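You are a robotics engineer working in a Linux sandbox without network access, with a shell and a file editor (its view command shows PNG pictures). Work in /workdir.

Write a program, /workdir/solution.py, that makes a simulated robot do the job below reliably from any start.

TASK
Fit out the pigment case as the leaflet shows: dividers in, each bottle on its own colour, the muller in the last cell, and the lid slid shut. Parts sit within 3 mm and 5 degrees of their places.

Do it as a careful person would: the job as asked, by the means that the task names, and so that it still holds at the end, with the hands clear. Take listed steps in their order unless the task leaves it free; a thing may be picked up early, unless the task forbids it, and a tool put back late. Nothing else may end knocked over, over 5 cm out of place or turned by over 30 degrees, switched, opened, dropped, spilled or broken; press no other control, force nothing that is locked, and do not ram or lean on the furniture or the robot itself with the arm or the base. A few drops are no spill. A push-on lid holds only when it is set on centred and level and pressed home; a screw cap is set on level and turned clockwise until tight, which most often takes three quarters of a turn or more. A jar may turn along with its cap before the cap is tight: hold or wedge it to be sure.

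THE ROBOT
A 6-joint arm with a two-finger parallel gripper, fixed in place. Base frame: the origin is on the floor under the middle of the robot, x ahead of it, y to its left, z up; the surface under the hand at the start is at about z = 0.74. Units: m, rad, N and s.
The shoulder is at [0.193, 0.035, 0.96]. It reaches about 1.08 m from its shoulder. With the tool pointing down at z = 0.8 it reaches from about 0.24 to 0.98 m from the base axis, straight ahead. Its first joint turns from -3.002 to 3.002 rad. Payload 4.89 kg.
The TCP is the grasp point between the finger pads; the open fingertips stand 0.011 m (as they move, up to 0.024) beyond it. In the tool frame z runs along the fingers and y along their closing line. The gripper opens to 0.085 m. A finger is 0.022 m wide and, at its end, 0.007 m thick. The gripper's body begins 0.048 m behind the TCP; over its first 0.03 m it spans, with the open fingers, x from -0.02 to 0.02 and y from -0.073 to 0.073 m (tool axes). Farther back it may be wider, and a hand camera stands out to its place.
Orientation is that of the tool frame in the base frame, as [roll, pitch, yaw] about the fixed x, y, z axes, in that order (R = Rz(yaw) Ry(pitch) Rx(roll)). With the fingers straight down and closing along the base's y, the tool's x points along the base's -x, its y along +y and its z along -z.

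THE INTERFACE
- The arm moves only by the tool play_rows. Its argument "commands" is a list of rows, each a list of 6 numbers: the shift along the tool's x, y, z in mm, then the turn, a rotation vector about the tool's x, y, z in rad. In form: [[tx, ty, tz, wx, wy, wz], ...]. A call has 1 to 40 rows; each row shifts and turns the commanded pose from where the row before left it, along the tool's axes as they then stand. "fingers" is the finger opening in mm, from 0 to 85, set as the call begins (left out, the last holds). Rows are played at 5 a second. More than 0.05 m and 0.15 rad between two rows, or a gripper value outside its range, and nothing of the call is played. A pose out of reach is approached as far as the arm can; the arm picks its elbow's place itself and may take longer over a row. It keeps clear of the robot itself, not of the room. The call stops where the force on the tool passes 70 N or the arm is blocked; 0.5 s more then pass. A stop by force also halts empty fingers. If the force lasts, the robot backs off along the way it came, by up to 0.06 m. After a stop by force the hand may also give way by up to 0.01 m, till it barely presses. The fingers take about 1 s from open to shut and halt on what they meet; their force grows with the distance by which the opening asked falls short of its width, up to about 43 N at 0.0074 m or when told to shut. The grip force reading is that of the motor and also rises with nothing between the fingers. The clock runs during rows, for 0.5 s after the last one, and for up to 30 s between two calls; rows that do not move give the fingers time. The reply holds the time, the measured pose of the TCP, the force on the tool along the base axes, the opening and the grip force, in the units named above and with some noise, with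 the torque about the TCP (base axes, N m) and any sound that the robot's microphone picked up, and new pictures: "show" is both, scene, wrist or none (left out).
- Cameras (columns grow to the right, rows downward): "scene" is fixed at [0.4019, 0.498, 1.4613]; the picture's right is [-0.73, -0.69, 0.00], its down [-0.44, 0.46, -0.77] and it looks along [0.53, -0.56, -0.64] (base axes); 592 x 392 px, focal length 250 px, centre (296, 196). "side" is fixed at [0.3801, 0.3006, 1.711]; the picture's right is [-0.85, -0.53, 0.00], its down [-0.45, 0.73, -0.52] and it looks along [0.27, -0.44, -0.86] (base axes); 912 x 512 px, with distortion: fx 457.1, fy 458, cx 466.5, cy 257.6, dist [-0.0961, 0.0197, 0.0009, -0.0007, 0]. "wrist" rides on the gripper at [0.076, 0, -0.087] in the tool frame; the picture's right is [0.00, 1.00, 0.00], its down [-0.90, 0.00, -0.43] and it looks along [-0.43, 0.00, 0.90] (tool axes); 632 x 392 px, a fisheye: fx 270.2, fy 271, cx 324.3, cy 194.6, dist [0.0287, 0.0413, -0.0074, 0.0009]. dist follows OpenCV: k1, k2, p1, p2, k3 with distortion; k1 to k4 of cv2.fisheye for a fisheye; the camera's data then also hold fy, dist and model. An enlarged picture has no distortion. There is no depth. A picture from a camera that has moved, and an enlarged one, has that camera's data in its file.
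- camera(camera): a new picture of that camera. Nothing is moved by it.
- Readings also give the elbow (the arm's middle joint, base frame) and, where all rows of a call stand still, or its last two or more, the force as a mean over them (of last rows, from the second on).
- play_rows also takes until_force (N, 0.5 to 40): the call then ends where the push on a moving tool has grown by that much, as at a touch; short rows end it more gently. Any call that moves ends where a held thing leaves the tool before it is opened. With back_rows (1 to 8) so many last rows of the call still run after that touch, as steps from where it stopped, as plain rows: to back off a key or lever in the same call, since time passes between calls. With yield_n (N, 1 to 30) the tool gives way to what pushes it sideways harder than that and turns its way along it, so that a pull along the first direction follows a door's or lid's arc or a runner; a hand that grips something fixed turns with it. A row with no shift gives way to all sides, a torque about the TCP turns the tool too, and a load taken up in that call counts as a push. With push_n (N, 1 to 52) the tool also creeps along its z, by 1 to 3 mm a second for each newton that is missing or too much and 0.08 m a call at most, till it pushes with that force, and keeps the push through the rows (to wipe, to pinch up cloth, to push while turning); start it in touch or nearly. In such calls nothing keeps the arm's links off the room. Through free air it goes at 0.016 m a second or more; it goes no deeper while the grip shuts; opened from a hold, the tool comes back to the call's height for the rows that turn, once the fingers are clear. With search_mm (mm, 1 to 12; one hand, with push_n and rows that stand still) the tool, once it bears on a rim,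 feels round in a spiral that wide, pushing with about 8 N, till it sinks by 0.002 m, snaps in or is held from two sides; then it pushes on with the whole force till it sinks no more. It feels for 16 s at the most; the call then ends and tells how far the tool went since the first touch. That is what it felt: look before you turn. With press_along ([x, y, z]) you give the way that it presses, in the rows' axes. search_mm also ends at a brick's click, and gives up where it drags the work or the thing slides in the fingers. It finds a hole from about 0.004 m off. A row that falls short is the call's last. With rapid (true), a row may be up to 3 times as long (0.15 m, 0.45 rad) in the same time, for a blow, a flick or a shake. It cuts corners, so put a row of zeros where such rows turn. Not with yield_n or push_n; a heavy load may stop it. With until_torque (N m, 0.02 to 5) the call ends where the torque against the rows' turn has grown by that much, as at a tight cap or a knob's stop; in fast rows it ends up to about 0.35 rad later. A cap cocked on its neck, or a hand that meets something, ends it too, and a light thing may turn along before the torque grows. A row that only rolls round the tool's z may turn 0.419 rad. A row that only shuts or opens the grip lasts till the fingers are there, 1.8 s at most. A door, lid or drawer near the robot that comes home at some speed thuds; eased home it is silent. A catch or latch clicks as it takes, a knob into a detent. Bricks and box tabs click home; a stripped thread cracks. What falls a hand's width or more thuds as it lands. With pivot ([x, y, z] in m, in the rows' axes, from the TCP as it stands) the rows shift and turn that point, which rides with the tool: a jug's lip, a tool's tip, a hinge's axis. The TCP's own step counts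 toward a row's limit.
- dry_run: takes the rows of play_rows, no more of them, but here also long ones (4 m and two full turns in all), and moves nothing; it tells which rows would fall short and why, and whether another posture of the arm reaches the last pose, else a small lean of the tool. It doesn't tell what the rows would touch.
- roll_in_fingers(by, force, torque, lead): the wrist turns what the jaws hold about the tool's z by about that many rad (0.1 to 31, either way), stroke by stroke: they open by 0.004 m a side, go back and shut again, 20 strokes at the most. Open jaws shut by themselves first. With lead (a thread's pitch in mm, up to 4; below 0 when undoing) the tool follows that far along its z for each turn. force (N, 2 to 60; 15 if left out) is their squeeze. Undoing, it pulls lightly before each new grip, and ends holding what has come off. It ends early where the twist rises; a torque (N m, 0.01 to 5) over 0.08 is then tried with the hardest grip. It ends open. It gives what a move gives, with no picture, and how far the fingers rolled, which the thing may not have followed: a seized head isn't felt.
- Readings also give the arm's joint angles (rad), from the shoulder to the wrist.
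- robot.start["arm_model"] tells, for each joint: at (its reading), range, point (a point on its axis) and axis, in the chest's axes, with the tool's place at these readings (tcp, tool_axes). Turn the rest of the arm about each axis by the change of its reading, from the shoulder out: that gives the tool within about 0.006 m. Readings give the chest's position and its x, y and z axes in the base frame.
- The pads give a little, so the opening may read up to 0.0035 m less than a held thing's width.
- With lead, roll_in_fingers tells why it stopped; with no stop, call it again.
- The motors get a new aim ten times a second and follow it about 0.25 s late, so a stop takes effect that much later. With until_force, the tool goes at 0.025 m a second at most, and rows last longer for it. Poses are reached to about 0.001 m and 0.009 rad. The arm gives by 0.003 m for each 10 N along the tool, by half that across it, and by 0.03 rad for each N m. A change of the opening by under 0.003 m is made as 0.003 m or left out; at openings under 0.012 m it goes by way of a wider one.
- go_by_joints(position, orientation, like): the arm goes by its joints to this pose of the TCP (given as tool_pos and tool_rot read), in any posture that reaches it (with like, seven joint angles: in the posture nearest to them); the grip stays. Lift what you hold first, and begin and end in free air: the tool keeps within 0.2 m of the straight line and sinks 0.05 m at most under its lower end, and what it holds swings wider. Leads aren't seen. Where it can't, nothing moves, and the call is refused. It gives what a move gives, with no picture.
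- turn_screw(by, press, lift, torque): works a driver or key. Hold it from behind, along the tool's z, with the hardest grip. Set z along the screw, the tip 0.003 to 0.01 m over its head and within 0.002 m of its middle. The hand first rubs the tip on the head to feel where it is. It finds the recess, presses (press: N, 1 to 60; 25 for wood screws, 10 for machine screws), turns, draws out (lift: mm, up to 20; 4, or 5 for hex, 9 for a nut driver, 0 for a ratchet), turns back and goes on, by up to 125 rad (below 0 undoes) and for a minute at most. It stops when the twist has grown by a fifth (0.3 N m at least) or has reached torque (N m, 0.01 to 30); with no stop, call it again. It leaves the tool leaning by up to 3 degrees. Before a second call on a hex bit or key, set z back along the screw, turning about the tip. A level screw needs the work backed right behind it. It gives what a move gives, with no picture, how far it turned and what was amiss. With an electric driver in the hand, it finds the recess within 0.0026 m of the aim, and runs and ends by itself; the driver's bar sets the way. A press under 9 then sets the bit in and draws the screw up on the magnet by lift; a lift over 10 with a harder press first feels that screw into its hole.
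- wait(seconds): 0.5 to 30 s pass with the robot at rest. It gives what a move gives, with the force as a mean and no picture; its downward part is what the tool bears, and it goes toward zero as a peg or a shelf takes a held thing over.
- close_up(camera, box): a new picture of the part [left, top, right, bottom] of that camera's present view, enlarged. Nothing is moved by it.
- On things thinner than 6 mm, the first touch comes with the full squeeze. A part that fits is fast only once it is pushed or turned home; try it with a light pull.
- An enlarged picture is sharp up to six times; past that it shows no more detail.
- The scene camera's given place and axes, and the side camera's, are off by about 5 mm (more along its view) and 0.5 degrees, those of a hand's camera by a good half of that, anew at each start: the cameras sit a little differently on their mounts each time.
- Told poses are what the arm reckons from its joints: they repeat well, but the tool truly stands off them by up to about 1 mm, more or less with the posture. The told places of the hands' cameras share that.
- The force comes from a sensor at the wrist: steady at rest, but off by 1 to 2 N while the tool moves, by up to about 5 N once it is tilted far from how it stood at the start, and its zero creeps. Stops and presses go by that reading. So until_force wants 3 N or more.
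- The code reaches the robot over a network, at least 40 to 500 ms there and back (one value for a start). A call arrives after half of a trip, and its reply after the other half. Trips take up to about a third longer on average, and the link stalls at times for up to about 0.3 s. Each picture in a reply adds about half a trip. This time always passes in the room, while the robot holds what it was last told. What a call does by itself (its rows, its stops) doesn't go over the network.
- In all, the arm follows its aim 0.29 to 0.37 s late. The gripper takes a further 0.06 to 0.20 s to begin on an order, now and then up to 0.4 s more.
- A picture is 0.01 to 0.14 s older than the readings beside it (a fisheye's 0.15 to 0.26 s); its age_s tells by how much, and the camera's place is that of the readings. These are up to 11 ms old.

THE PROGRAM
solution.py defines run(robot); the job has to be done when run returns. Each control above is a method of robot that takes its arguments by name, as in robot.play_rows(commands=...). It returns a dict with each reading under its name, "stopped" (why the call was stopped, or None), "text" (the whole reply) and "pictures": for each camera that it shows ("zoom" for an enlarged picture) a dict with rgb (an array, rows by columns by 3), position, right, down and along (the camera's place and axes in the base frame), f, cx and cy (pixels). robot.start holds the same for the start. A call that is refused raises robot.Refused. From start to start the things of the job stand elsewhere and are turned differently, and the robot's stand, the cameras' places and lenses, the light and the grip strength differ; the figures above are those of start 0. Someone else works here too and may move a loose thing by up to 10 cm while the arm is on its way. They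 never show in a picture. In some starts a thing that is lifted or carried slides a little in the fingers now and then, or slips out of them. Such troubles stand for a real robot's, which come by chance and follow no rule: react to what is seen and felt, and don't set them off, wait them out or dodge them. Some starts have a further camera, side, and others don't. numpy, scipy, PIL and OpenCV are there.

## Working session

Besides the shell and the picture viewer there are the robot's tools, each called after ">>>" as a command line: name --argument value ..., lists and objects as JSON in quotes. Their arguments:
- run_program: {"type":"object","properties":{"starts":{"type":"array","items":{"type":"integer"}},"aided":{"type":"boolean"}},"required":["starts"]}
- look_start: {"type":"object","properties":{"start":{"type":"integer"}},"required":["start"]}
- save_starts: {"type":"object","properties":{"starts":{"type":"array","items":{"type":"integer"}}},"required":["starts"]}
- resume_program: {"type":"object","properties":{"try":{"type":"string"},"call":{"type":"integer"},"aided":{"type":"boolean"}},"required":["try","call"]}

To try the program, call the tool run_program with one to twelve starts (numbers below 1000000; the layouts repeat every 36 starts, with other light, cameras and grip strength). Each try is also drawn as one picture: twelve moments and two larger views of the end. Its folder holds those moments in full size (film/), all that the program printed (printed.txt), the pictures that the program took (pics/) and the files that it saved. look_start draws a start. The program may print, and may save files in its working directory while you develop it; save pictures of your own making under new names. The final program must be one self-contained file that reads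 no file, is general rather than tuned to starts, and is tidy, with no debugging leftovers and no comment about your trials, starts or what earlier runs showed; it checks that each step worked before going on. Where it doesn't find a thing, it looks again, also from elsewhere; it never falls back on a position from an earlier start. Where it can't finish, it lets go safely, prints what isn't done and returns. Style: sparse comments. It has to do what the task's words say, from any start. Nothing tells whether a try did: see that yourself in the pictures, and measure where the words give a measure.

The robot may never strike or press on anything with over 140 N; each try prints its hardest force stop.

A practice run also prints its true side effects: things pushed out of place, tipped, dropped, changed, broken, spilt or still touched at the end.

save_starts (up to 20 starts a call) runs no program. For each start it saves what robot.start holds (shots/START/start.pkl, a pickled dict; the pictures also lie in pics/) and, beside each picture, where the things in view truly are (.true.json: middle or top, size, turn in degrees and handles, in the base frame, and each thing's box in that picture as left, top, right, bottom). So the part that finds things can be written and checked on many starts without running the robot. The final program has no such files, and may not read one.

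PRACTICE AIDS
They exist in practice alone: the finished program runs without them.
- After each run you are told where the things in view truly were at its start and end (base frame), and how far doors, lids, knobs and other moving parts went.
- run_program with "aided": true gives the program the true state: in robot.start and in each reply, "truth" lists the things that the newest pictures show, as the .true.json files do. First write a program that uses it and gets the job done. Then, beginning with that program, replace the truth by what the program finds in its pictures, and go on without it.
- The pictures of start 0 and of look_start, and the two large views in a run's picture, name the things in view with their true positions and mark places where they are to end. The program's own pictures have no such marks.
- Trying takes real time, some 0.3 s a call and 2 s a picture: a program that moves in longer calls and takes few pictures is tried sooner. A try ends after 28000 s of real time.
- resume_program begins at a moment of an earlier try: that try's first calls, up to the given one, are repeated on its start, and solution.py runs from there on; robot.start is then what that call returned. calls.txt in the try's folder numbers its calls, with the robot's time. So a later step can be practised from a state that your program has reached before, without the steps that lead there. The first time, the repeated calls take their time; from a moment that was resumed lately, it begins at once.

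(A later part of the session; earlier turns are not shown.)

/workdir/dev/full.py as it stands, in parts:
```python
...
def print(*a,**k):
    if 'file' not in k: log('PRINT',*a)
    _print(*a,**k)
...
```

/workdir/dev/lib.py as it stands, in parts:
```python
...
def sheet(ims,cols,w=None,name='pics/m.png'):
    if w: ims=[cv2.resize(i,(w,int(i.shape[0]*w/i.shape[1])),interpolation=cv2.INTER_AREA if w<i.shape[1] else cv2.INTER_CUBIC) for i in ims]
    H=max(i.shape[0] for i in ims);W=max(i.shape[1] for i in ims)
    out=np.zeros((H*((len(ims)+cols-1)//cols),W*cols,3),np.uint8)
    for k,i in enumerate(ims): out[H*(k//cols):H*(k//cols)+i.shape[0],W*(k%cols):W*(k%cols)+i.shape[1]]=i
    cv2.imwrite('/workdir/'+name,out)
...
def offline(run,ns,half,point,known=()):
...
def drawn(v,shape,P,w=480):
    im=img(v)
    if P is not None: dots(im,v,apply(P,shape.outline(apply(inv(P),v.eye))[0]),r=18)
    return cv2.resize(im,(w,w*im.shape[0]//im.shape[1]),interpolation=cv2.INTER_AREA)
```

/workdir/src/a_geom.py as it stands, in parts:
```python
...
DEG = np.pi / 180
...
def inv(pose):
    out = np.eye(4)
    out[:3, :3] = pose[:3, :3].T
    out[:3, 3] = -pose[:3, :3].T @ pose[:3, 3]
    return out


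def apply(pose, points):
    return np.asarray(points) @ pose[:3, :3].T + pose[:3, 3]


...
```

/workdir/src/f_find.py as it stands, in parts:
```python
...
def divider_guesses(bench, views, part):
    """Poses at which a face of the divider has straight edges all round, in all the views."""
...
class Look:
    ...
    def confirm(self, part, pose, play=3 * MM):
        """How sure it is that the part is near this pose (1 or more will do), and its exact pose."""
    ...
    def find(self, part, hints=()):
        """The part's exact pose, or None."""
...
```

```bash
cd /workdir && cat src/f_find.py
```

```text
# Logarithms of red and of blue over green, in white light.
PIGMENTS = {"ultramarine": (-0.13, 0.6), "malachite": (-0.48, -0.28), "yellow ochre": (0.24, -0.9),
            "cinnabar": (0.75, -0.2), "violet earth": (0.31, 0.47)}
MATERIALS = {"grey": (0, 0), "board": (0.07, -0.125), "wood": (0.16, -0.3), "walnut": (0.24, -0.145)}


def tint_of(rgb):
    tone = np.log(rgb + 8)
    return tone[..., ::2] - tone[..., 1:2]


def learn_light(bench, view):
    """Takes the colour cast from the board, and the table's tint from the strip in front of it."""
    xs = np.arange(-0.35, 0.1, 0.005)
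    tints = []
    for ys, height in ((np.arange(-0.18, -0.1, 0.005), BOARD), (np.arange(-0.3, -0.21, 0.005), TABLE)):
        flat, seen = view.plan_view(bench.case @ shift(z=height), xs, ys)
        tints.append(np.median(tint_of(flat[seen]), 0))
    bench.cast = tints[0] - MATERIALS["board"]
    bench.table_tint = tints[1] - bench.cast


def materials(bench, rgb):
    """For each material, where it is the likeliest."""
    known = [*MATERIALS.items(), ("table", bench.table_tint)]
    known += [(name, np.multiply(tint, depth)) for name, tint in PIGMENTS.items() for depth in (0.55, 1, 1.6)]
    nearest = cKDTree([value for _, value in known]).query(tint_of(rgb) - bench.cast)[1]
    names = np.array([name for name, _ in known])
    return {name: (names == name)[nearest] for name in set(names)}


class Chart:
    """A view laid out flat over the table and sorted by material."""
    STEP, LEVEL = 1.5 * MM, 0.01

    def __init__(self, bench, view, centre, half, skip=()):
        self.bench, self.view = bench, view
        self.frame = bench.case @ shift(*apply(inv(bench.case), centre)[:2] - half, self.LEVEL)
        span = np.arange(0, 2 * half, self.STEP)
        flat, seen = view.plan_view(self.frame, span, span)
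        flat = cv2.GaussianBlur(flat, (0, 0), 0.7)
        self.seen = seen.astype(np.float32)
        self.open = np.zeros_like(self.seen)
        self.paint(self.open, self.pixels(apply(bench.case, rectangle((-0.53, 0.62), (-0.45, 0.32), TABLE)[0])), 1)
        for block in (LEAFLET, *RAILS, *BATTENS, *skip):
            self.paint(self.open, self.pixels(apply(bench.case, np.maximum(wire(block, 0.01), (-1, -1, TABLE)))), 0)
        self.layers = {name: mask * self.seen for name, mask in materials(bench, flat).items()}
        light, ground = np.log(flat + 8).mean(-1), self.layers["board"] + self.layers["table"]
        light -= (cv2.blur(light * ground, (71, 71)) + 0.01 * np.median(light)) / (cv2.blur(ground, (71, 71)) + 0.01)
        for name, low, high in (("chalk white", 0.2, 9), ("vine black", -9, -0.15), ("muller", -0.5, 0.55)):
            self.layers[name] = self.layers["grey"] * np.clip(1 + np.minimum(light - low, high - light) / 0.3, 0, 1)
        self.outside = {name: layer * self.open for name, layer in self.layers.items()}

    def pixels(self, points):
        points, eye = apply(inv(self.frame), points), apply(inv(self.frame), self.view.eye)
        return (eye + (points - eye) * eye[2] / np.maximum(eye[2] - points[..., 2:], 0.02))[..., :2] / self.STEP

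    @staticmethod
    def paint(image, pixels, value):
        cv2.fillConvexPoly(image, cv2.convexHull((pixels * 8).round().astype(np.int32)), value, shift=3)

    def seeds(self, part):
        """How much of the part's colour gathers where, apart from the parts that are known."""
        layer = self.outside[part.paint].copy()
        for other in self.bench.others(part):
            self.paint(layer, self.pixels(apply(other.pose, other.shape.skin)), 0)
        worth = cv2.GaussianBlur(layer, (0, 0), 8) - 0.8 * cv2.blur(layer, (61, 61))
        for _ in range(4):
            _, best, _, where = cv2.minMaxLoc(worth)
            if best > 0.12:
                yield best, apply(self.frame, np.r_[where, 0] * self.STEP)
            cv2.circle(worth, where, 26, 0, -1)

    def match(self, part, pose, play=14):
        """Slides the part over the table to where its colours agree best: the agreement and the pose."""
        patches = [(part.paint if name == "own" else name, apply(pose, points))
                   for name, points in part.shape.patches.items() if len(points)]
        patches.sort(key=lambda patch: -norm(patch[1].mean(0) - self.view.eye))
        drawn = [np.clip(self.pixels(points), -100, len(self.seen) + 100) for _, points in patches]
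        low, high = (np.concatenate(drawn).min(0) - 4).astype(int), (np.concatenate(drawn).max(0) + 5).astype(int)
        labels = np.zeros((high - low)[::-1], np.uint8)
        for i, pixels in enumerate(drawn):
            self.paint(labels, pixels - low, i + 1)

        def total(layer, mask):
            crop = cv2.warpAffine(layer, np.c_[np.eye(2), play - low], tuple(high - low + 2 * play))
            return cv2.matchTemplate(crop, mask.astype(np.float32), cv2.TM_CCORR)

        def share(layer, mask):
            return total(layer, mask) / np.maximum(total(self.seen, mask), 0.7 * mask.sum() + 1)

        ring = (cv2.dilate(labels, np.ones((5, 5))) > 0) & (labels == 0)
        weights = np.sqrt(np.bincount(labels.ravel(), minlength=len(patches) + 1)[1:])
        score = sum(weight * share(self.layers[name], labels == i + 1) for i, ((name, _), weight)
                    in enumerate(zip(patches, weights))) / weights.sum()
        if part.paint != "wood":
            score -= share(self.outside[part.paint], ring)
        _, best, _, where = cv2.minMaxLoc(score)
        return best, shift(*self.frame[:3, :2] @ np.subtract(where, play) * self.STEP) @ pose

    def guesses(self, part):
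        """Poses at which the colours suggest the part, with their scores, the best first."""
        shape, bench, trials = part.shape, self.bench, []
        for (_, seed), (rank, family) in itertools.product(self.seeds(part), enumerate(shape.rests)):
            ray = self.view.eye - seed
            poses = [placed(bench.case @ rest, seed) @ shift(*-shape.middle) for rest in family]
            stages = [[bench.rested(shape, pose, ray) for pose in poses]]
            if not in_sight(seed[None], self.view.eye, [(bench.case @ WHOLE_CASE[0], WHOLE_CASE[1])])[0]:
                stages += [shift(*ray * (height - self.LEVEL) / ray[2]) @ poses for height in (0.026, 0.043, 0.06, 0.08)]
            for stage in stages:
                best = sorted((self.match(part, pose) for pose in stage), key=first)[-2:]
                trials += [(score - 0.025 * rank, pose) for score, pose in best
                           if score - 0.025 * rank > 0.3 and bench.admits(part, pose, 0.008)]
        return sorted(trials, key=first, reverse=True)

    def sightings(self, part):
        """Scores and points that are worth a closer look."""
        found = []
        spots = [(score, apply(pose, part.shape.middle)) for score, pose in self.guesses(part)]
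        for score, point in spots if part.shape.rests else self.seeds(part):
            if all(norm(point - other) > part.shape.size + 0.005 for _, other in found):
                found.append((score, point))
        return found


class Strokes:
    """The straight edges of wood in an enlarged view."""

    def __init__(self, bench, view):
        self.view = view
        shades = [120 * view.tone[..., 0] - 420, 400 * (view.tone[..., 0] - view.tone[..., 2])]
        found = [cv2.createLineSegmentDetector().detect(np.clip(shade, 0, 255).astype(np.uint8))[0] for shade in shades]
        ends = np.array([row for rows in found if rows is not None for row in rows]).reshape(-1, 2, 2)
        run = ends[:, 1] - ends[:, 0]
        spots = ends[:, :1] + run[:, None] * np.linspace(0.1, 0.9, 9)[:, None]
        across = unit(run[:, None, ::-1] * [1, -1])
        sides = np.array([sample(view.rgb, spots + across * k) for k in (-3, 3)]).mean(2)
        clear = materials(bench, sides)["wood"].any(0) & (norm(np.log(sides[0] + 20) - np.log(sides[1] + 20)) > 0.1)
        length = norm(run) * view.shows(spots).mean(1) * clear
        self.maps = np.full((8, *view.free.shape), 1, np.uint8)
        for (a, b), way in zip(ends[length > 8].round().astype(int), self.way(run[length > 8])):
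            for k in (np.floor(way), np.ceil(way)):
                cv2.line(self.maps[int(k) % 8], a, b, 0)
        self.maps = np.exp([-cv2.distanceTransform(each, cv2.DIST_L2, 3) / 5 for each in self.maps])
        self.maps[:, view.free == 0] = 0.25
        longest = ends[np.argsort(-length)[:24]]
        self.rays = np.insert((longest - view.centre) / view.focal, 2, 1, -1) @ view.pose[:3, :3].T

    @staticmethod
    def way(run):
        return np.arctan2(run[..., 1], run[..., 0]) * 8 / np.pi

    def crossed(self, other):
        """The ends in space of the edges that both views may be showing."""
        planes = np.cross(other.rays[:, 0], other.rays[:, 1])
        depth = planes @ (other.view.eye - self.view.eye) / (self.rays @ planes.T + 1e-12)
        return (self.view.eye + self.rays * depth.transpose(2, 0, 1)[..., None]).reshape(-1, 2, 3)

    def support(self, starts, ends):
        """How well each of these lines in space lies on the view's edges."""
        a, b = self.view.project(starts), self.view.project(ends)
        spots = (a + (b - a) * np.linspace(0.05, 0.95, 10)[:, None, None]).round().astype(int)
        x, y = np.clip(spots, 0, np.subtract(self.view.free.shape[::-1], 1)).transpose(2, 0, 1)
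        return self.maps[self.way(b - a).round().astype(int) % 8, y, x].mean(0)


def divider_guesses(bench, views, part):
    """Poses at which a face of the divider has straight edges all round, in all the views."""
    strokes = [Strokes(bench, view) for view in views]
    length, thickness, height = np.ptp(part.shape.skin, axis=0)

    def support(starts, ends):
        return np.mean([each.support(starts, ends) for each in strokes], 0)

    edges = np.concatenate([one.crossed(other) for one, other in itertools.permutations(strokes, 2)])
    level, span = edges[..., 2] - bench.case[2, 3], norm(edges[:, 1] - edges[:, 0])
    likely = (level.min(1) > TABLE - 0.005) & (level.min(1) < 0.1) & (span < length + 0.006)
    edges = edges[np.argsort(-likely.astype(float) * support(edges[:, 0], edges[:, 1]) ** 3 * span)[:100]]
    start, end = np.concatenate([edges, edges[:, ::-1]]).repeat(36, 0).transpose(1, 0, 2)
    along, roll = unit(end - start), np.arange(len(start))[:, None] * 10 * DEG
    flat = unit(np.cross(along, Z))
    up = flat * np.cos(roll) + np.cross(along, flat) * np.sin(roll)
    ring = [start, start + along * length, start + along * length + up * height, start + up * height]
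    scores = sum(weight * support(ring[i - 1], ring[i]) for i, weight in enumerate((1, 2, 1, 2)))
    middles, poses = np.mean(ring, 0), []
    for _ in range(12):
        i = scores.argmax()
        scores[(norm(middles - middles[i]) < 0.006) & (np.abs(up @ up[i]) > 0.95)] = 0
        pose = shift(*middles[i])
        pose[:3, :3] = np.c_[along[i], np.cross(up[i], along[i]), up[i]]
        pose = pose @ shift(y=thickness / 2 * np.sign(pose[:3, 1] @ (middles[i] - views[0].eye)))
        if bench.admits(part, pose @ shift(z=-height / 2), 0.005):
            poses += [pose @ turn(X * angle) @ shift(z=-height / 2) for angle in (0, np.pi)]
    return poses[:8]


class Look:
    """Close pictures of one place, from stations (more slant, offset to the side) or else from where the hand is."""

    def __init__(self, bench, point, half, stations=((10, -0.07), (0, 0.07), (22, 0))):
        self.bench, self.charts, slant = bench, [], 0
        for station in stations or [None]:
            if station:
                slant = bench.face(point, 0.24, slant + station[0], station[1])
            self.charts.append(Chart(bench, bench.arm.picture(point, half), point, half + 0.05))
        self.views = [chart.view for chart in self.charts]

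    def colour(self, part, pose, play=1):
        return np.mean([chart.match(part, pose, play)[0] for chart in self.charts])

    def confirm(self, part, pose, play=3 * MM):
        """How sure it is that the part is near this pose (1 or more will do), and its exact pose."""
        shape, bench, angle = part.shape, self.bench, 1.5 * play / part.shape.size
        screens, reaches = bench.screens(part, pose), (2 * play / MM, play / MM, 1.2, 1.2)
        spread = [play, play, play] + [angle] * 3 if len(self.views) > 1 else [play, play, 0.3 * MM, 0.01, 0.01, angle]
        pose, edges = refit(shape, pose, self.views, spread, reaches, screens=screens)
        if pose[2, 2] > np.cos(2.5 * MM / shape.size):
            about = shift(*apply(pose, shape.middle))
            pose = bench.settled(shape, about @ swing(pose[:3, 2], Z) @ inv(about) @ pose)
            pose, _ = refit(shape, pose, self.views, [play, play, 0.1 * MM, 1e-5, 1e-5, angle], (2, 1.2), screens=screens)
        colour = self.colour(part, pose)
        self.note = (round(float(colour), 2), round(edges, 2))
        return min((colour + 3 * edges) / 2.5, colour / 0.3) * bench.admits(part, pose, 3.5 * MM), pose

    def find(self, part, hints=()):
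        """The part's exact pose, or None."""
        bench = self.bench
        if part.paint == "wood":
            alike = [apply(bench.case, corners((where, half + MM))) for where, half in RAILS + BATTENS]
            alike += [apply(other.pose, other.shape.skin) for other in bench.others(part) if other.paint == "wood"]
            for view, points in itertools.product(self.views, alike):
                view.hide(points)
            poses = divider_guesses(bench, self.views, part)
        else:
            poses = [pose for chart in self.charts for _, pose in chart.guesses(part)[:20]]
            poses = poses[:2] + sorted(poses[2:], key=lambda pose: -self.colour(part, pose, 2))[:6]
        sure, pose = max((self.confirm(part, pose) for pose in [*hints, *poses]), key=first, default=(0, None))
        return pose if sure >= 1 else None
```

```bash
cd /workdir && cat src/g_plan.py src/h_job.py
```

```text
def opening(width, extra=0.005):
    return max(width + extra, 0.014)


def on_track(pose, seat):
    """Whether a shift along its length is all that lies between an upright pose and a seat."""
    off = inv(seat) @ pose
    return norm(off[1:3, 3]) < 4 * MM and abs(off[0, 0]) > 0.998 and off[2, 2] > 0.98


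def strain(arm, poses):
    """How awkward the first of these tool poses is for the arm; infinite unless all are reached."""
    tool = poses[0]
    if tool[2, 2] > -0.35 or not all(arm.reaches(pose, 1.5 * MM) for pose in poses):
        return np.inf
    stretch, roll = arm.posture(tool)[:2]
    return 0.1 * abs(roll) + 3 * (1 + tool[2, 2]) + 0.003 / (arm.length - stretch)


def best_seat(bench, part, hold, gap, seats, limit=np.inf, back=0.0):
    """Of the seats, in all the ways the part can stand there, the easiest for a tool at hold in its frame."""
    trials = []
    for seat in seats:
        for pose in part.shape.alike(seat.pose):
            tool = bench.case @ pose @ hold
            if abs(tool[2, 1]) > (0.72 if back or part.racks else 0.06):
                continue
            poses = [tool, shift(z=4 * MM) @ bench.clear_of(seat, tool)] + [tool @ shift(z=-back)] * bool(back)
            trials.append((strain(bench.arm, poses) + 3 * norm(tool[:3, 3] - part.last) + (pose[2, 2] < 0.99), poses, seat._replace(pose=pose)))
    best = None
    for cost, poses, seat in sorted(trials, key=lambda trial: trial[0]):
        if cost >= limit:
            break
        total = cost
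        for pose in poses:
            room = bench.clearance(pose, gap, part)
            total = max(total, cost + 0.012 / room - 0.8 if room > 1.2 * MM else np.inf)
            if total >= limit:
                break
        else:
            best, limit = seat, total
    return limit, best


def free_spots(bench, part, near, radius):
    """Level places with room around them, on the board or just before it, in the case's frame."""
    spots = []
    for x, y in itertools.product(np.arange(-0.33, 0.3, 0.03), (-0.28, -0.25, *np.arange(-0.15, 0.05, 0.03))):
        point = apply(bench.case, [x, y, 0])
        ring = np.concatenate([circle(point + Z * 0.02, r, 16)[0] for r in np.arange(0.01, radius, 0.02)])
        if bench.room(ring, part) > 0.02 and 0.45 < norm((point - bench.arm.base)[:2]) < 0.78:
            spots.append((norm(point - near), x, y))
    chosen = []
    for _, x, y in sorted(spots):
        if all(np.hypot(x - spot[0], y - spot[1]) > 0.12 for spot in chosen):
            chosen.append((x, y, 0))
    return chosen[:3]


def stopovers(bench, part, pose):
    """Places where the part can be set down to be taken anew."""
    shape, case = part.shape, bench.case
    middle = apply(pose, shape.middle)
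    if part.racks:
        free = [seat for seat in part.racks if bench.admits(part, case @ seat.pose, MM)]
        yield from ([seat] for seat in free if not on_track(pose, case @ seat.pose))
        yield [seat._replace(pose=seat.pose @ shift(-0.06)) for seat in free if shape is SHORT and on_track(pose, case @ seat.pose)]
        # Stood on end in a rack, a divider that lay flat can be taken by its faces.
        on_end = [shift(z=shape.skin[:, 0].max()) @ turn(Y * side * 90 * DEG) @ shift(*-shape.middle) for side in (-1, 1)]
        yield [seat._replace(pose=seat.pose @ way) for seat in free for way in on_end if shape is not LID
               and (case @ seat.pose @ way)[:3, 2] @ bench.arm.outward((case @ seat.pose)[:3, 3]) < 0.3]
    else:
        spots = apply(case, free_spots(bench, part, middle, 0.06))
        # Set down a little askew, it still settles on its foot.
        leans = [np.eye(4)] + [turn(Z * yaw * DEG) @ turn(Y * 15 * DEG) for yaw in range(0, 360, 30) if pose[2, 2] < 0.3]
        yield [Seat(inv(case) @ bench.rested(shape, shift(*spot) @ lean)) for lean in leans for spot in spots]
        # Lying across the arm's direction it can be swung upright.
        tilt = turn(Y * max(90 * DEG, np.arccos(min(1, pose[2, 2])))) @ shift(*-shape.middle)
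        yield [Seat(inv(case) @ bench.rested(shape, shift(*spot) @ swing(X, bench.arm.outward(spot)) @ turn(Z * yaw * DEG) @ tilt))
               for spot in spots for yaw in (-105, 105)]


def plan(bench, part):
    """The grasp, the opening for it, the part's pose that it refers to, and the seat to bring the part to."""
    part.last = part.middle
    here = [Seat(inv(bench.case) @ part.pose)]
    starts = []
    for grasp in part.shape.grasps:
        limit = np.inf
        for extra, dislike in ((0.018, 0), (0.008, 1.5)):
            limit, start = best_seat(bench, part, grasp.pose, opening(grasp.width, extra), here, limit - dislike, 0.02)
            if start:
                starts.append((grasp.cost + dislike + limit, grasp, opening(grasp.width, extra), bench.case @ start.pose))
    for seats in itertools.chain([[part.home]], stopovers(bench, part, part.pose)):
        best, least = None, np.inf
        for cost, grasp, gap, pose in sorted(starts, key=lambda start: start[0]):
            if cost < least and (grasp.lifts or all(on_track(pose, bench.case @ seat.pose) for seat in seats)):
                more, seat = best_seat(bench, part, grasp.pose, opening(grasp.width), seats, least - cost)
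                if seat:
                    best, least = (grasp, gap, pose, seat), cost + more
        if best:
            return best
    raise NoWay("no way to take it")


class Job:
    """The steps of the leaflet."""

    def __init__(self, arm, bench, parts):
        self.arm, self.bench = arm, bench
        bench.parts = parts
        self.held = None
        for part, rest in zip(parts, RACKS):
            part.pose = bench.case @ rest
        parts[-1].pose = bench.case @ LID_REST
        bench.face(apply(bench.case, [-0.15, -0.17, 0]), 0.36)
        learn_light(bench, arm.picture())

    def survey(self, parts):
        """Looks over the table from one place after another, and closely at what may be one of the parts."""
        arm, bench = self.arm, self.bench
        places = [part.last for part in parts if part.last is not None]
        places += list(apply(bench.case, [(-0.27, -0.02, 0), (-0.1, -0.2, 0), (-0.3, 0.15, 0), (-0.38, -0.22, 0),
                                          (0.25, -0.15, 0), (0, 0, 0), (0, -0.35, 0)]))
        for place in places:
            if all(part.pose is not None for part in parts):
                break
            sightings = []
            with suppress(NoWay):
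                bench.face(place, 0.38)
                chart = Chart(bench, arm.picture(), place, 0.36, [WHOLE_CASE])
                sightings = [(*found, part) for part in parts if part.pose is None for found in chart.sightings(part)]
            for _, point, part in sorted(sightings, key=lambda sighting: -sighting[0]):
                if part.pose is None:
                    with suppress(NoWay):
                        part.pose = Look(bench, point, part.shape.size + 0.06).find(part)

    def lose(self, part):
        part.last, part.pose = part.middle, None

    def check(self, part):
        """Looks at the part where it is thought to be."""
        bench, pose, half = self.bench, part.pose, part.shape.size + 0.06
        if self.is_home(part):
            sure, part.pose = Look(bench, part.middle, half, [(5, 0)]).confirm(part, pose, 1.5 * MM)
            if sure >= 1 and self.is_home(part):
                return
        self.lose(part)
        part.pose = Look(bench, part.last, half).find(part, [pose])

    def is_home(self, part):
        if part.pose is None:
            return False
        home = self.bench.case @ part.home.pose
        return norm(part.middle - apply(home, part.shape.middle)) < 4 * MM and part.pose[2, 2] > np.cos(5 * DEG)

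    def take(self, part, grasp, gap, pose):
        arm, bench, back = self.arm, self.bench, shift(z=-0.02)
        bench.travel(bench.overhead(pose @ grasp.pose @ back), gap=gap)
        hover = arm.aim
        sure, pose = Look(bench, part.middle, part.shape.size + 0.03, ()).confirm(part, pose, 1.5 * MM)
        if sure < 0.9:
            raise Trouble("it is not where it was")
        part.pose, tool = pose, pose @ grasp.pose
        if arm.move(tool @ back, feel=5):
            arm.move(hover)
            raise Trouble("the hand met something")
        if not arm.move(tool, feel=5, pace=0.01):
            arm.grip(0)
        if abs(arm.gap - grasp.width) > 3.5 * MM:
            arm.grip(gap)
            arm.move(tool @ back, hover, pace=0.02)
            raise Trouble("the grip missed")
        self.held = inv(arm.pose) @ pose
        if grasp.width < 0.01:
            pads, normal = shift(z=fingertip(grasp.width)), self.held[:3, 1]
            self.held = pads @ swing(normal, Y * np.sign(normal[1])) @ inv(pads) @ self.held
            self.held[1, 3] = 0
        self.lose(part)

    def lift(self):
        """Lifts the held part clear of a rack, keeping to the plane of the pads."""
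        closing = self.arm.aim[:3, 1] * (self.arm.gap < 0.01)
        self.arm.move(shift(*0.018 * (Z - closing * closing[2])) @ self.arm.aim, pace=0.005)

    def draw(self, way):
        self.arm.move(shift(*way * (X + Y)) @ self.arm.aim, feel=8, pace=0.004)

    def holds(self):
        return self.held is not None and self.arm.gap > 1.2 * MM

    def sight(self, part, seat):
        """Sees how the part sits in the fingers, and gives the tool's pose that has it in the seat."""
        arm, bench, shape = self.arm, self.bench, part.shape
        pose = arm.pose @ self.held
        view = arm.picture(apply(arm.pose, [0.025, 0, 0.03]), 0.13)
        aims = {LID: [(-X * 0.09, 0.1)], SHORT: [(shape.middle, 0.075)]}.get(shape, [])
        views = [view] + [arm.picture(apply(pose, point), half) for point, half in aims]
        pads, trials = arm.pose @ shift(z=fingertip(arm.gap) - 0.006), []
        for play, doubt in ((0.4, 0), (2, 0.03), (5, 0.05)):
            spread = np.array([play, 0.5, play, 8, 20 * play, 8]) * MM
            seen, edges = refit(shape, pose, views, spread, (1.2 + 2 * play, 1 + play / 2, 1, 0.7), pads)
            trials.append((edges - doubt, seen))
        edges, pose = max(trials, key=first)
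        if edges > 0.6:
            self.held = inv(arm.pose) @ pose
        elif seat.out is part.home.out or not self.holds():
            raise Trouble("it is not seen in the fingers")
        case = bench.case
        if seat.outline:
            view.hide(apply(pose, shape.skin))
            for other in bench.parts:
                if self.is_home(other):
                    view.hide(apply(other.pose, other.shape.skin))
            case, edges = fit(seat.outline, case, [view], [0.002, 0.002, 0.0005, 0.001, 0.001, 0.005], (4, 2, 1.2, 1))
            if edges < 0.5:
                raise Trouble("its place is not seen")
            if seat.outline is case_outline:
                bench.case = bench.case @ nudge(six_of(inv(bench.case) @ case) * [1, 1, 0, 0, 0, 1])
        return case @ seat.pose @ inv(self.held)

    def steady(self, part, goal, tolerance):
        """Makes runs at a tool pose till the held part is within the tolerance (mm, along its own axes)."""
        arm, skin = self.arm, part.shape.skin
        for attempt in range(6):
            if attempt:
                arm.move(shift(z=3 * MM) @ goal @ turn([0.012] * 3))
            arm.move(goal)
            error = apply(inv(goal @ self.held) @ arm.pose @ self.held, skin) - skin
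            if (np.abs(error) < np.multiply(tolerance, MM * (1 + 0.15 * attempt))).all():
                break

    def lower(self, part, seat):
        arm, bench, shape = self.arm, self.bench, part.shape
        above = bench.clear_of(seat, shift(z=4 * MM))
        bench.travel(shift(z=6 * MM) @ above @ bench.case @ seat.pose @ inv(self.held), apply(self.held, shape.skin))
        play = 0.7 * MM
        for x, y in ((0, 0), (0, 0), (0, 1.2), (0, -1.2), (2, 0), (-2, 0), (0, 2.4), (0, -2.4)):
            tool = self.sight(part, seat._replace(pose=seat.pose @ shift(x * play, y * play)))
            self.steady(part, above @ tool, (0.8, 0.5 if part.racks else 0.8, 2))
            arm.move(shift(z=-7 * MM) @ tool, feel=4, pace=0.02)
            if part.racks and 2.5 * MM < arm.pose[2, 3] - tool[2, 3] < 0.016:
                arm.move(shift(z=-0.01) @ tool, feel=10, pace=0.003)
            if arm.pose[2, 3] - tool[2, 3] < (2.5 * MM if seat.outline else 0.012):
                return
            arm.move(above @ tool, pace=0.02)
        raise Trouble("it does not go in")

    def slide(self, part, seat):
        arm, bench = self.arm, self.bench
        outside = bench.clear_of(seat, np.eye(4))
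        bench.travel(outside @ bench.case @ seat.pose @ inv(self.held), apply(self.held, part.shape.skin))
        for y, z in ((0, 0), (0, 1), (0, -1), (1.2, 0), (-1.2, 0), (0, 2), (0, -2), (0, 3)):
            tool = self.sight(part, seat._replace(pose=seat.pose @ shift(0, y * MM, z * MM)))
            self.steady(part, outside @ tool, (2, 0.8, 0.8))
            if not arm.move(shift(*bench.case[:3, 0] * 0.004) @ tool, feel=5, pace=0.02):
                arm.move(shift(*bench.case[:3, 0] * -0.004) @ tool, feel=4, pace=MM)
            if (arm.pose - tool)[:3, 3] @ bench.case[:3, 0] < 2 * MM:
                return
            arm.move(outside @ tool, pace=0.015)
        raise Trouble("it does not slide in")

    def put(self, part, seat):
        (self.lower if seat.out[2] else self.slide)(part, seat)
        self.release(part)

    def release(self, part):
        arm = self.arm
        part.pose, self.held = arm.pose @ self.held, None
        arm.grip(opening(arm.gap))
        arm.move(shift(z=0.02) @ arm.aim, pace=0.01)

    def put_aside(self, part):
        """Sets the held part down out of the way."""
        arm, bench = self.arm, self.bench
        for seats in stopovers(bench, part, arm.pose @ self.held):
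            seat = self.holds() and best_seat(bench, part, inv(self.held), opening(arm.gap), seats)[1]
            if seat:
                with suppress(Trouble):
                    self.put(part, seat)

    def fit_in(self, part):
        for attempt in range(10):
            try:
                if part.pose is not None and (attempt or part.racks):
                    self.check(part)
                if part.pose is None:
                    self.survey([other for other in self.bench.parts if other.pose is None])
                if part.pose is None:
                    return False
                if self.is_home(part):
                    return True
                grasp, gap, pose, seat = plan(self.bench, part)
                self.take(part, grasp, gap, pose)
                if part.racks and on_track(pose, self.bench.case @ seat.pose):
                    self.draw((self.bench.case @ seat.pose - pose)[:3, 3])
                    self.release(part)
                else:
                    self.lift()
                    self.put(part, seat)
            except Trouble as trouble:
                print(f"{part.name}: {trouble}")
                if self.holds():
                    self.put_aside(part)
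                if self.holds():
                    return False
                if self.held is not None:
                    part.last, self.held = self.arm.pose[:3, 3] * (X + Y) + Z * self.bench.case[2, 3], None
        return False


def kit():
    """The parts in the leaflet's order."""
    def home(pose):
        return Seat(pose, Z * (RIM + 4 * MM), case_outline)

    racks = [Seat(pose, outline=rack_outline(pose, half)) for pose, half in zip(RACKS, RACK_HALVES)]
    parts = [Part("long divider", LONG, "wood", home(np.eye(4)), racks[:1])]
    parts += [Part("short divider", SHORT, "wood", home(shift(x) @ turn(Z * 90 * DEG)), racks) for x in (-PITCH, 0, PITCH)]
    parts += [Part(name, MULLER if name == "muller" else BOTTLE, name, home(shift(*cell))) for name, cell in CELLS.items()]
    return parts + [Part("lid", LID, "yellow ochre", Seat(shift(0.003, 0, 0.0597), X * 0.227), [Seat(LID_REST)])]


def run(robot):
    arm, parts = Arm(robot), kit()
    job = Job(arm, find_case(arm), parts)
    job.survey(parts)
    for part in parts:
        if not job.fit_in(part):
            print("not done:", part.name)
            break
    arm.move(job.bench.overhead(arm.aim, rise=0.05))
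```

```bash
cd /workdir && cat dev/lib.py dev/full.py dev/hooks.py dev/mk.sh dev/lg.sh dev/ed.py dev/t8.py dev/par.sh; ls runs | tail -12; cp -r src bak/src1
```

```text
import pickle,sys,json,time,glob
sys.path.insert(0,'/workdir/dev')
import kin
exec(''.join(open(f).read() for f in sorted(glob.glob('/workdir/src/*.py'))))
np.set_printoptions(suppress=True,linewidth=220,precision=2)
def load(run,n):
    p,tool,gap,mount,lean,truth,case=pickle.load(open(f'/workdir/runs/{run}/v{n:03d}.pkl','rb'))[:7]
    p=dict(p); p['rgb']=cv2.imdecode(p['rgb'],1)
    v=View(p,tool,gap,mount,lean); v.truth=truth; v.case=case; return v
def true_case(s):
    o,K=kin.case(s%36); T=np.eye(4); T[:3,:3]=K; T[:3,3]=o+[0,0,.76]; return T
def img(v,g=.8): return (255*(v.rgb/255)**g).astype(np.uint8)[...,::-1].copy()
def dots(im,v,pts,col=(255,0,255),r=12):
    if len(pts)==0: return im
    for u in v.project(pts): cv2.circle(im,tuple(int(q) for q in np.clip(u*16,-1e6,1e6)),r,col,-1,cv2.LINE_AA,4)
    return im
def sheet(ims,cols,w=None,name='pics/m.png'):
    if w: ims=[cv2.resize(i,(w,int(i.shape[0]*w/i.shape[1])),interpolation=cv2.INTER_AREA if w<i.shape[1] else cv2.INTER_CUBIC) for i in ims]
    H=max(i.shape[0] for i in ims);W=max(i.shape[1] for i in ims)
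    out=np.zeros((H*((len(ims)+cols-1)//cols),W*cols,3),np.uint8)
    for k,i in enumerate(ims): out[H*(k//cols):H*(k//cols)+i.shape[0],W*(k%cols):W*(k%cols)+i.shape[1]]=i
    cv2.imwrite('/workdir/'+name,out)
class Fake:
    def __init__(s,n): s.start=pickle.load(open(f'/workdir/shots/{n}/start.pkl','rb'))
def crop(v,p,pts,r=40,z=6):
    u=v.project(p); im=img(v); M=np.array([[z,0,(r-u[0])*z],[0,z,(r-u[1])*z]],float)
    c=cv2.warpAffine(im,M,(int(2*r*z),int(2*r*z)),flags=cv2.INTER_CUBIC)
    for q in (v.project(pts) if len(pts) else []): cv2.circle(c,tuple(int(a) for a in np.clip(M@np.r_[q,1],-9e3,9e3)),2 if z>3 else 1,(255,0,255),-1)
    return c
import re
def vw(run,call): return load(run,int(re.findall(rf'\[{call}\] view (\d+)',open(f'runs/{run}/log.txt').read())[0]))
def offline(run,ns,half,point,known=()):
    vs=[load(run,n) for n in ns]
    for k in range(9,20):
        v0=load(run,k)
        if v0.fisheye is not None: break
    b=Bench(None,v0.case); learn_light(b,v0); b.case=vs[0].case; b.parts=kit()
    for i,P in known: b.parts[i].pose=b.case@(b.parts[i].home.pose if P is None else P)
    L=Look.__new__(Look); L.bench=b; L.views=vs; L.charts=[Chart(b,v,apply(b.case,point),half+.05) for v in vs]
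    return L,b
def drawn(v,shape,P,w=480):
    im=img(v)
    if P is not None: dots(im,v,apply(P,shape.outline(apply(inv(P),v.eye))[0]),r=18)
    return cv2.resize(im,(w,w*im.shape[0]//im.shape[1]),interpolation=cv2.INTER_AREA)
import traceback
def _true(part,point):
    key={'muller':'muller','lid':'sliding lid'}.get(part.name,part.name)
    c=[t for t in STATE.get('truth') or [] if key in t['name']]
    return min(c,key=lambda t:norm(np.array(t['centre'])-point)) if c else None
def _cmp(part,pose):
    if pose is None: return 'None'
    m=apply(pose,part.shape.middle); t=_true(part,m); K=STATE['bench'].case
    s=f"at {apply(inv(K),m)*1000} tilt {np.arccos(min(1,pose[2,2]))/DEG:.1f}"
    return s+(f" ERR {(m-t['centre'])*1000} ttilt {t['tilt']}" if t else '')
def _wrap(cls,name,after):
    f=getattr(cls,name) if cls else globals()[name]
    def g(*a,**k):
        t=_time.process_time(); r=f(*a,**k); after(r,_time.process_time()-t,*a); return r
    setattr(cls,name,g) if cls else globals().__setitem__(name,g)
_wrap(Look,'find',lambda r,t,s,p,*a:log('FIND',p.name,_cmp(p,r),f'{t:.1f}s'))
_wrap(Look,'confirm',lambda r,t,s,p,q,*a:log('  confirm'+str(len(s.charts)),p.name,round(r[0],2),s.note,_cmp(p,r[1])))
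_wrap(None,'plan',lambda r,t,b,p:log('PLAN',p.name,'w',r[0].width,'cost',round(r[0].cost,1),'rel tilt',round(np.arccos(-r[0].pose[2,2])/DEG),'pick tilt',round(np.arccos(min(1,-(r[2]@r[0].pose)[2,2]))/DEG),'to',r[3].pose[:3,3]*1000,round(np.arccos(min(1,r[3].pose[2,2]))/DEG),f'{t:.1f}s'))
_sight=Job.sight
def _sight2(self,part,seat):
    h,K=self.held,self.bench.case; STATE['fits']=[]
    try: return _sight(self,part,seat)
    finally: log('SIGHT',part.name,'slid',six_of(self.held@inv(h))*1000,'case',six_of(inv(K)@self.bench.case)[[0,1,5]]*1000,STATE['fits'][-4:],'true',_inhand(part),_cmp(part,self.arm.pose@self.held))
Job.sight=_sight2
_wrap(None,'fit',lambda r,t,*a:STATE.setdefault('fits',[]).append(round(r[1],2)))
_ji=Job.__init__
def _ji2(s,*a): STATE['job']=s; _ji(s,*a)
Job.__init__=_ji2
def _inhand(part):
    j=STATE['job']; m=apply(j.arm.pose@j.held,part.shape.middle); t=_true(part,m)
    return apply(inv(j.arm.pose),t['centre'])*1000 if t else None
_wrap(Job,'take',lambda r,t,s,p,*a:log('HELD',p.name,apply(s.held,p.shape.middle)*1000,'true',_inhand(p)))
_print=print
def print(*a,**k):
    if 'file' not in k: log('PRINT',*a)
    _print(*a,**k)
_run=run
def run(robot):
    try: _run(Spy(robot))
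    except Exception: log(traceback.format_exc()); raise
    log('END cpu',_time.process_time())

import pickle, time as _time
np.set_printoptions(suppress=True, linewidth=220, precision=1)
LOG = open('log.txt', 'w')
STATE = {'n': 0, 'calls': 0}
def log(*a): print(f"[{STATE['calls']}]", *a, file=LOG, flush=True)
_vinit = View.__init__
def _view_init(self, picture, tool, gap, mount, lean):
    _vinit(self, picture, tool, gap, mount, lean)
    self.n = STATE['n']; STATE['n'] += 1
    p = dict(picture); p['rgb'] = cv2.imencode('.png', picture['rgb'])[1]
    pickle.dump((p, tool, gap, mount, lean, STATE.get('truth'), STATE.get('bench') and STATE['bench'].case), open(f'v{self.n:03d}.pkl', 'wb'))
    log('view', self.n)
View.__init__ = _view_init
_binit = Bench.__init__
def _bench_init(self, *a):
    _binit(self, *a); STATE['bench'] = self
Bench.__init__ = _bench_init
class Spy:
    def __init__(self, robot):
        self._r = robot; self.start = robot.start; self.Refused = robot.Refused
    def __getattr__(self, name):
        def call(**kw):
            r = getattr(self._r, name)(**kw); STATE['calls'] += 1
            if r.get('truth') is not None: STATE['truth'] = r['truth']
            if 'tool_pos' in r:
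                extra = [l for l in r['text'].split('\n') if l.split(':')[0] not in ('time','tool_pos','tool_rot','contact_force','ft_torque','finger_gap','finger_force','joint angles','elbow','chest position','chest axes','mean force',"joints allow a turn about the tool's z of")]
                log('   .', name, len(kw.get('commands', [])), {k: (round(v,1) if isinstance(v,float) else v) for k, v in kw.items() if k != 'commands'}, r['tool_pos'], 'F', r.get('mean force', r['contact_force']), 'T', r['ft_torque'], 'g', r['finger_gap'], r['finger_force'], [e[:40] if 'as was asked' in e else e for e in extra] or '')
            return r
        return call
#!/bin/bash
cd /workdir; cat src/*.py dev/hooks.py $1 > solution.py && python3 -c "import ast;ast.parse(open('solution.py').read())"
#!/bin/bash
# lg.sh RUN pattern
for f in /workdir/runs/$1*/log.txt; do echo "== $(basename $(dirname $f))"; grep -E "${2:-PRINT|Trace|Error|END}" $f | cut -c1-${3:-190}; done
def sub(f,*pairs):
    f='/workdir/'+f; s=open(f).read()
    for a,b in zip(pairs[::2],pairs[1::2]):
        assert s.count(a)==1,(f,s.count(a),a)
        s=s.replace(a,b)
    open(f,'w').write(s)
def block(f,start,end,new):
    f='/workdir/'+f; s=open(f).read(); a=s.index(start); b=s.index(end,a+1) if end else len(s)
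    open(f,'w').write(s[:a]+new+s[b:])
exec(open('dev/lib.py').read())
class Dry(Arm):
    def move(s,*goals,pace=.04,gap=None,feel=None):
        if gap is not None: s.gap=gap
        for p in s.steps(goals,pace):
            st,roll,h,_=s.posture(p); o,sd,up=turn(Z*h)[:3,:3].T@p[:3,2]
            if st>s.length or abs(roll)>3.0 or abs(sd)>.96 or np.arctan2(o,-up)<-40*DEG: print('   !! limit',round(st-s.length,4),round(roll,2),round(sd,2),round(np.arctan2(o,-up)/DEG)); break
        s.aim=s.pose=goals[-1]
def layout(s,b,rng):
    parts=kit(); b.parts=parts; K=b.case
    for p,r in zip(parts,RACKS): p.pose=K@r
    parts[-1].pose=K@LID_REST
    for p in parts[4:12]:
        t=[t for t in kin.truth(s) if p.name in t['name']]
        if not t: p.pose=K@p.home.pose; continue
        t=t[0]; c=apply(inv(K),t['centre']); out=c[:2]-np.clip(c[:2],[-.35,-.17],[.41,.09])
        az=np.arctan2(out[1],out[0])+(rng.normal()*(.5 if t['tilt']>100 else .1) if t['tilt']>40 else 0)
        p.pose=b.rested(p.shape,K@shift(*c)@turn(Z*az)@turn(Y*t['tilt']*DEG)@shift(z=-.026))
    return parts
def dry(arm,b,p):
    out=''
    for k in range(5):
        g,gap,pose,seat=plan(b,p); tool=pose@g.pose; held=inv(g.pose)
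        b.travel(b.overhead(tool@shift(z=-.02)),gap=gap); arm.move(tool,gap=g.width)
        c1=b.clearance(tool,gap,p); t0=np.arccos(min(1,p.pose[2,2]))/DEG; p.pose=None; arm.move(shift(z=.014)@tool)
        goal=b.case@seat.pose@g.pose; c2=b.clearance(goal,opening(g.width),p)
        b.travel(b.clear_of(seat,goal),apply(held,p.shape.skin)); arm.move(goal); p.pose=goal@held; arm.move(shift(z=.02)@goal)
        out+=f"[{t0:.0f}: {np.arccos(min(1,-tool[2,2]))/DEG:.0f}/{np.arccos(min(1,-goal[2,2]))/DEG:.0f} w{g.width*1000:.0f} c{c1*1000:.1f}/{c2*1000:.1f}]"
        if np.allclose(seat.pose[:3,3],p.home.pose[:3,3]): return out,k,min(c1,c2)
    return out+' LOOP',9,0
if __name__=='__main__':
  for s in eval(sys.argv[1]):
    arm=Dry(Fake(s)); b=Bench(arm,true_case(s)); t=time.time(); line_=f'{s}:'
    for p in layout(s,b,np.random.default_rng(s)):
        try:
            b.face(p.middle,.25); out,k,c=dry(arm,b,p)
            if k>1 or c<.0025 or len(sys.argv)>2: line_+=f' {p.name[:5]}{out}'
            elif k: line_+=f' {p.name[:5]}+'
        except Trouble as e: line_+=f' {p.name} TROUBLE {e}'; p.pose=b.case@p.home.pose
    print(line_,f'{time.time()-t:.0f}s',flush=True)
#!/bin/bash
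export OMP_NUM_THREADS=1; cd /workdir; python3 $1 "range(18)" > /tmp/a.txt 2>&1 & python3 $1 "range(18,36)" > /tmp/b.txt 2>&1; wait; cat /tmp/a.txt /tmp/b.txt
018_start25
018_start29
018_start4
018_start8
019_start36
019_start38
019_start40
019_start61
019_start65
020_start38
020_start50
020_start65
```

```bash
cd /workdir && cat > dev/t9.py <<'E'
exec(open('dev/lib.py').read())
ims=[]
for ns in ([67,68],[73,74]):
    L,b=offline('020_start38',ns,0.12,(0,-0.16,0),[(0,None),(1,None),(2,None)])
    p=b.parts[3]
    t=time.time()
    P=L.find(p)
    print('t',time.time()-t, None if P is None else (apply(inv(b.case)@P,p.shape.middle)*1000, np.arccos(P[2,2])/DEG))
    print([ (t['name'],apply(inv(b.case),t['centre'])*1000,t['tilt']) for t in L.views[0].truth if 'divider' in t['name']])
    for g in divider_guesses(b,L.views,p):
        s,q=L.confirm(p,g); print(round(s,2),L.note,apply(inv(b.case)@q,p.shape.middle)*1000, np.arccos(q[2,2])/DEG)
    ims+=[drawn(v,p.shape,P) for v in L.views]
sheet(ims,2)
E
python3 dev/t9.py
```

```text
t 0.8104674816131592 (array([ 25.8 , -67.35,   8.53]), np.float64(30.386162321456702))
[('long divider', array([ 0.63, -0.06, 16.98]), 0), ('short divider', array([   6.02, -170.05,    0.98]), 63), ('short divider', array([ 0.63, -0.06, 16.98]), 0), ('short divider', array([-52.37,   0.82,  16.98]), 0)]
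1.22 (0.87, 0.73) [ 25.8  -67.35   8.53] 30.386162321456702
0.0 (0.87, 0.72) [ 25.78 -67.34   8.52] 149.60246112554745
0.0 (0.96, 0.68) [-33.78 -67.68   9.04] 30.387671762209244
0.0 (0.96, 0.67) [-33.68 -67.65   8.99] 149.598242635585
0.0 (0.96, 0.63) [-45.57 -67.77   9.17] 30.373298423292276
0.0 (0.96, 0.68) [-46.28 -67.5    8.77] 149.58326585746806
1.1 (0.87, 0.63) [ 38.28 -67.28   8.41] 30.39583114155165
0.0 (0.87, 0.6) [ 38.28 -67.28   8.41] 149.59505213308023
t 0.7663595676422119 (array([   5.6 , -169.28,    2.8 ]), np.float64(124.16925125798828))
[('long divider', array([ 0.63, -0.06, 16.98]), 0), ('short divider', array([   6.02, -170.05,    0.98]), 63), ('short divider', array([ 0.63, -0.06, 16.98]), 0), ('short divider', array([-52.37,   0.82,  16.98]), 0)]
0.0 (0.35, 0.63) [-36.57 -70.22   4.  ] 29.63869406129707
0.0 (0.36, 0.63) [-36.57 -70.3    4.16] 150.36494481888116
0.0 (0.39, 0.53) [ 39.57 -69.66   3.01] 29.533917774886863
0.0 (0.39, 0.51) [ 39.67 -69.66   3.  ] 150.46756103992664
1.22 (0.99, 0.69) [   5.7  -169.41    2.69] 54.36144910233642
1.27 (0.99, 0.73) [   5.6  -169.28    2.8 ] 124.16925125798828
0.96 (0.46, 0.65) [ -1.32 -86.79  33.23] 150.52668885500773
0.98 (0.46, 0.66) [ -1.18 -86.81  33.27] 29.464917806763967
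```

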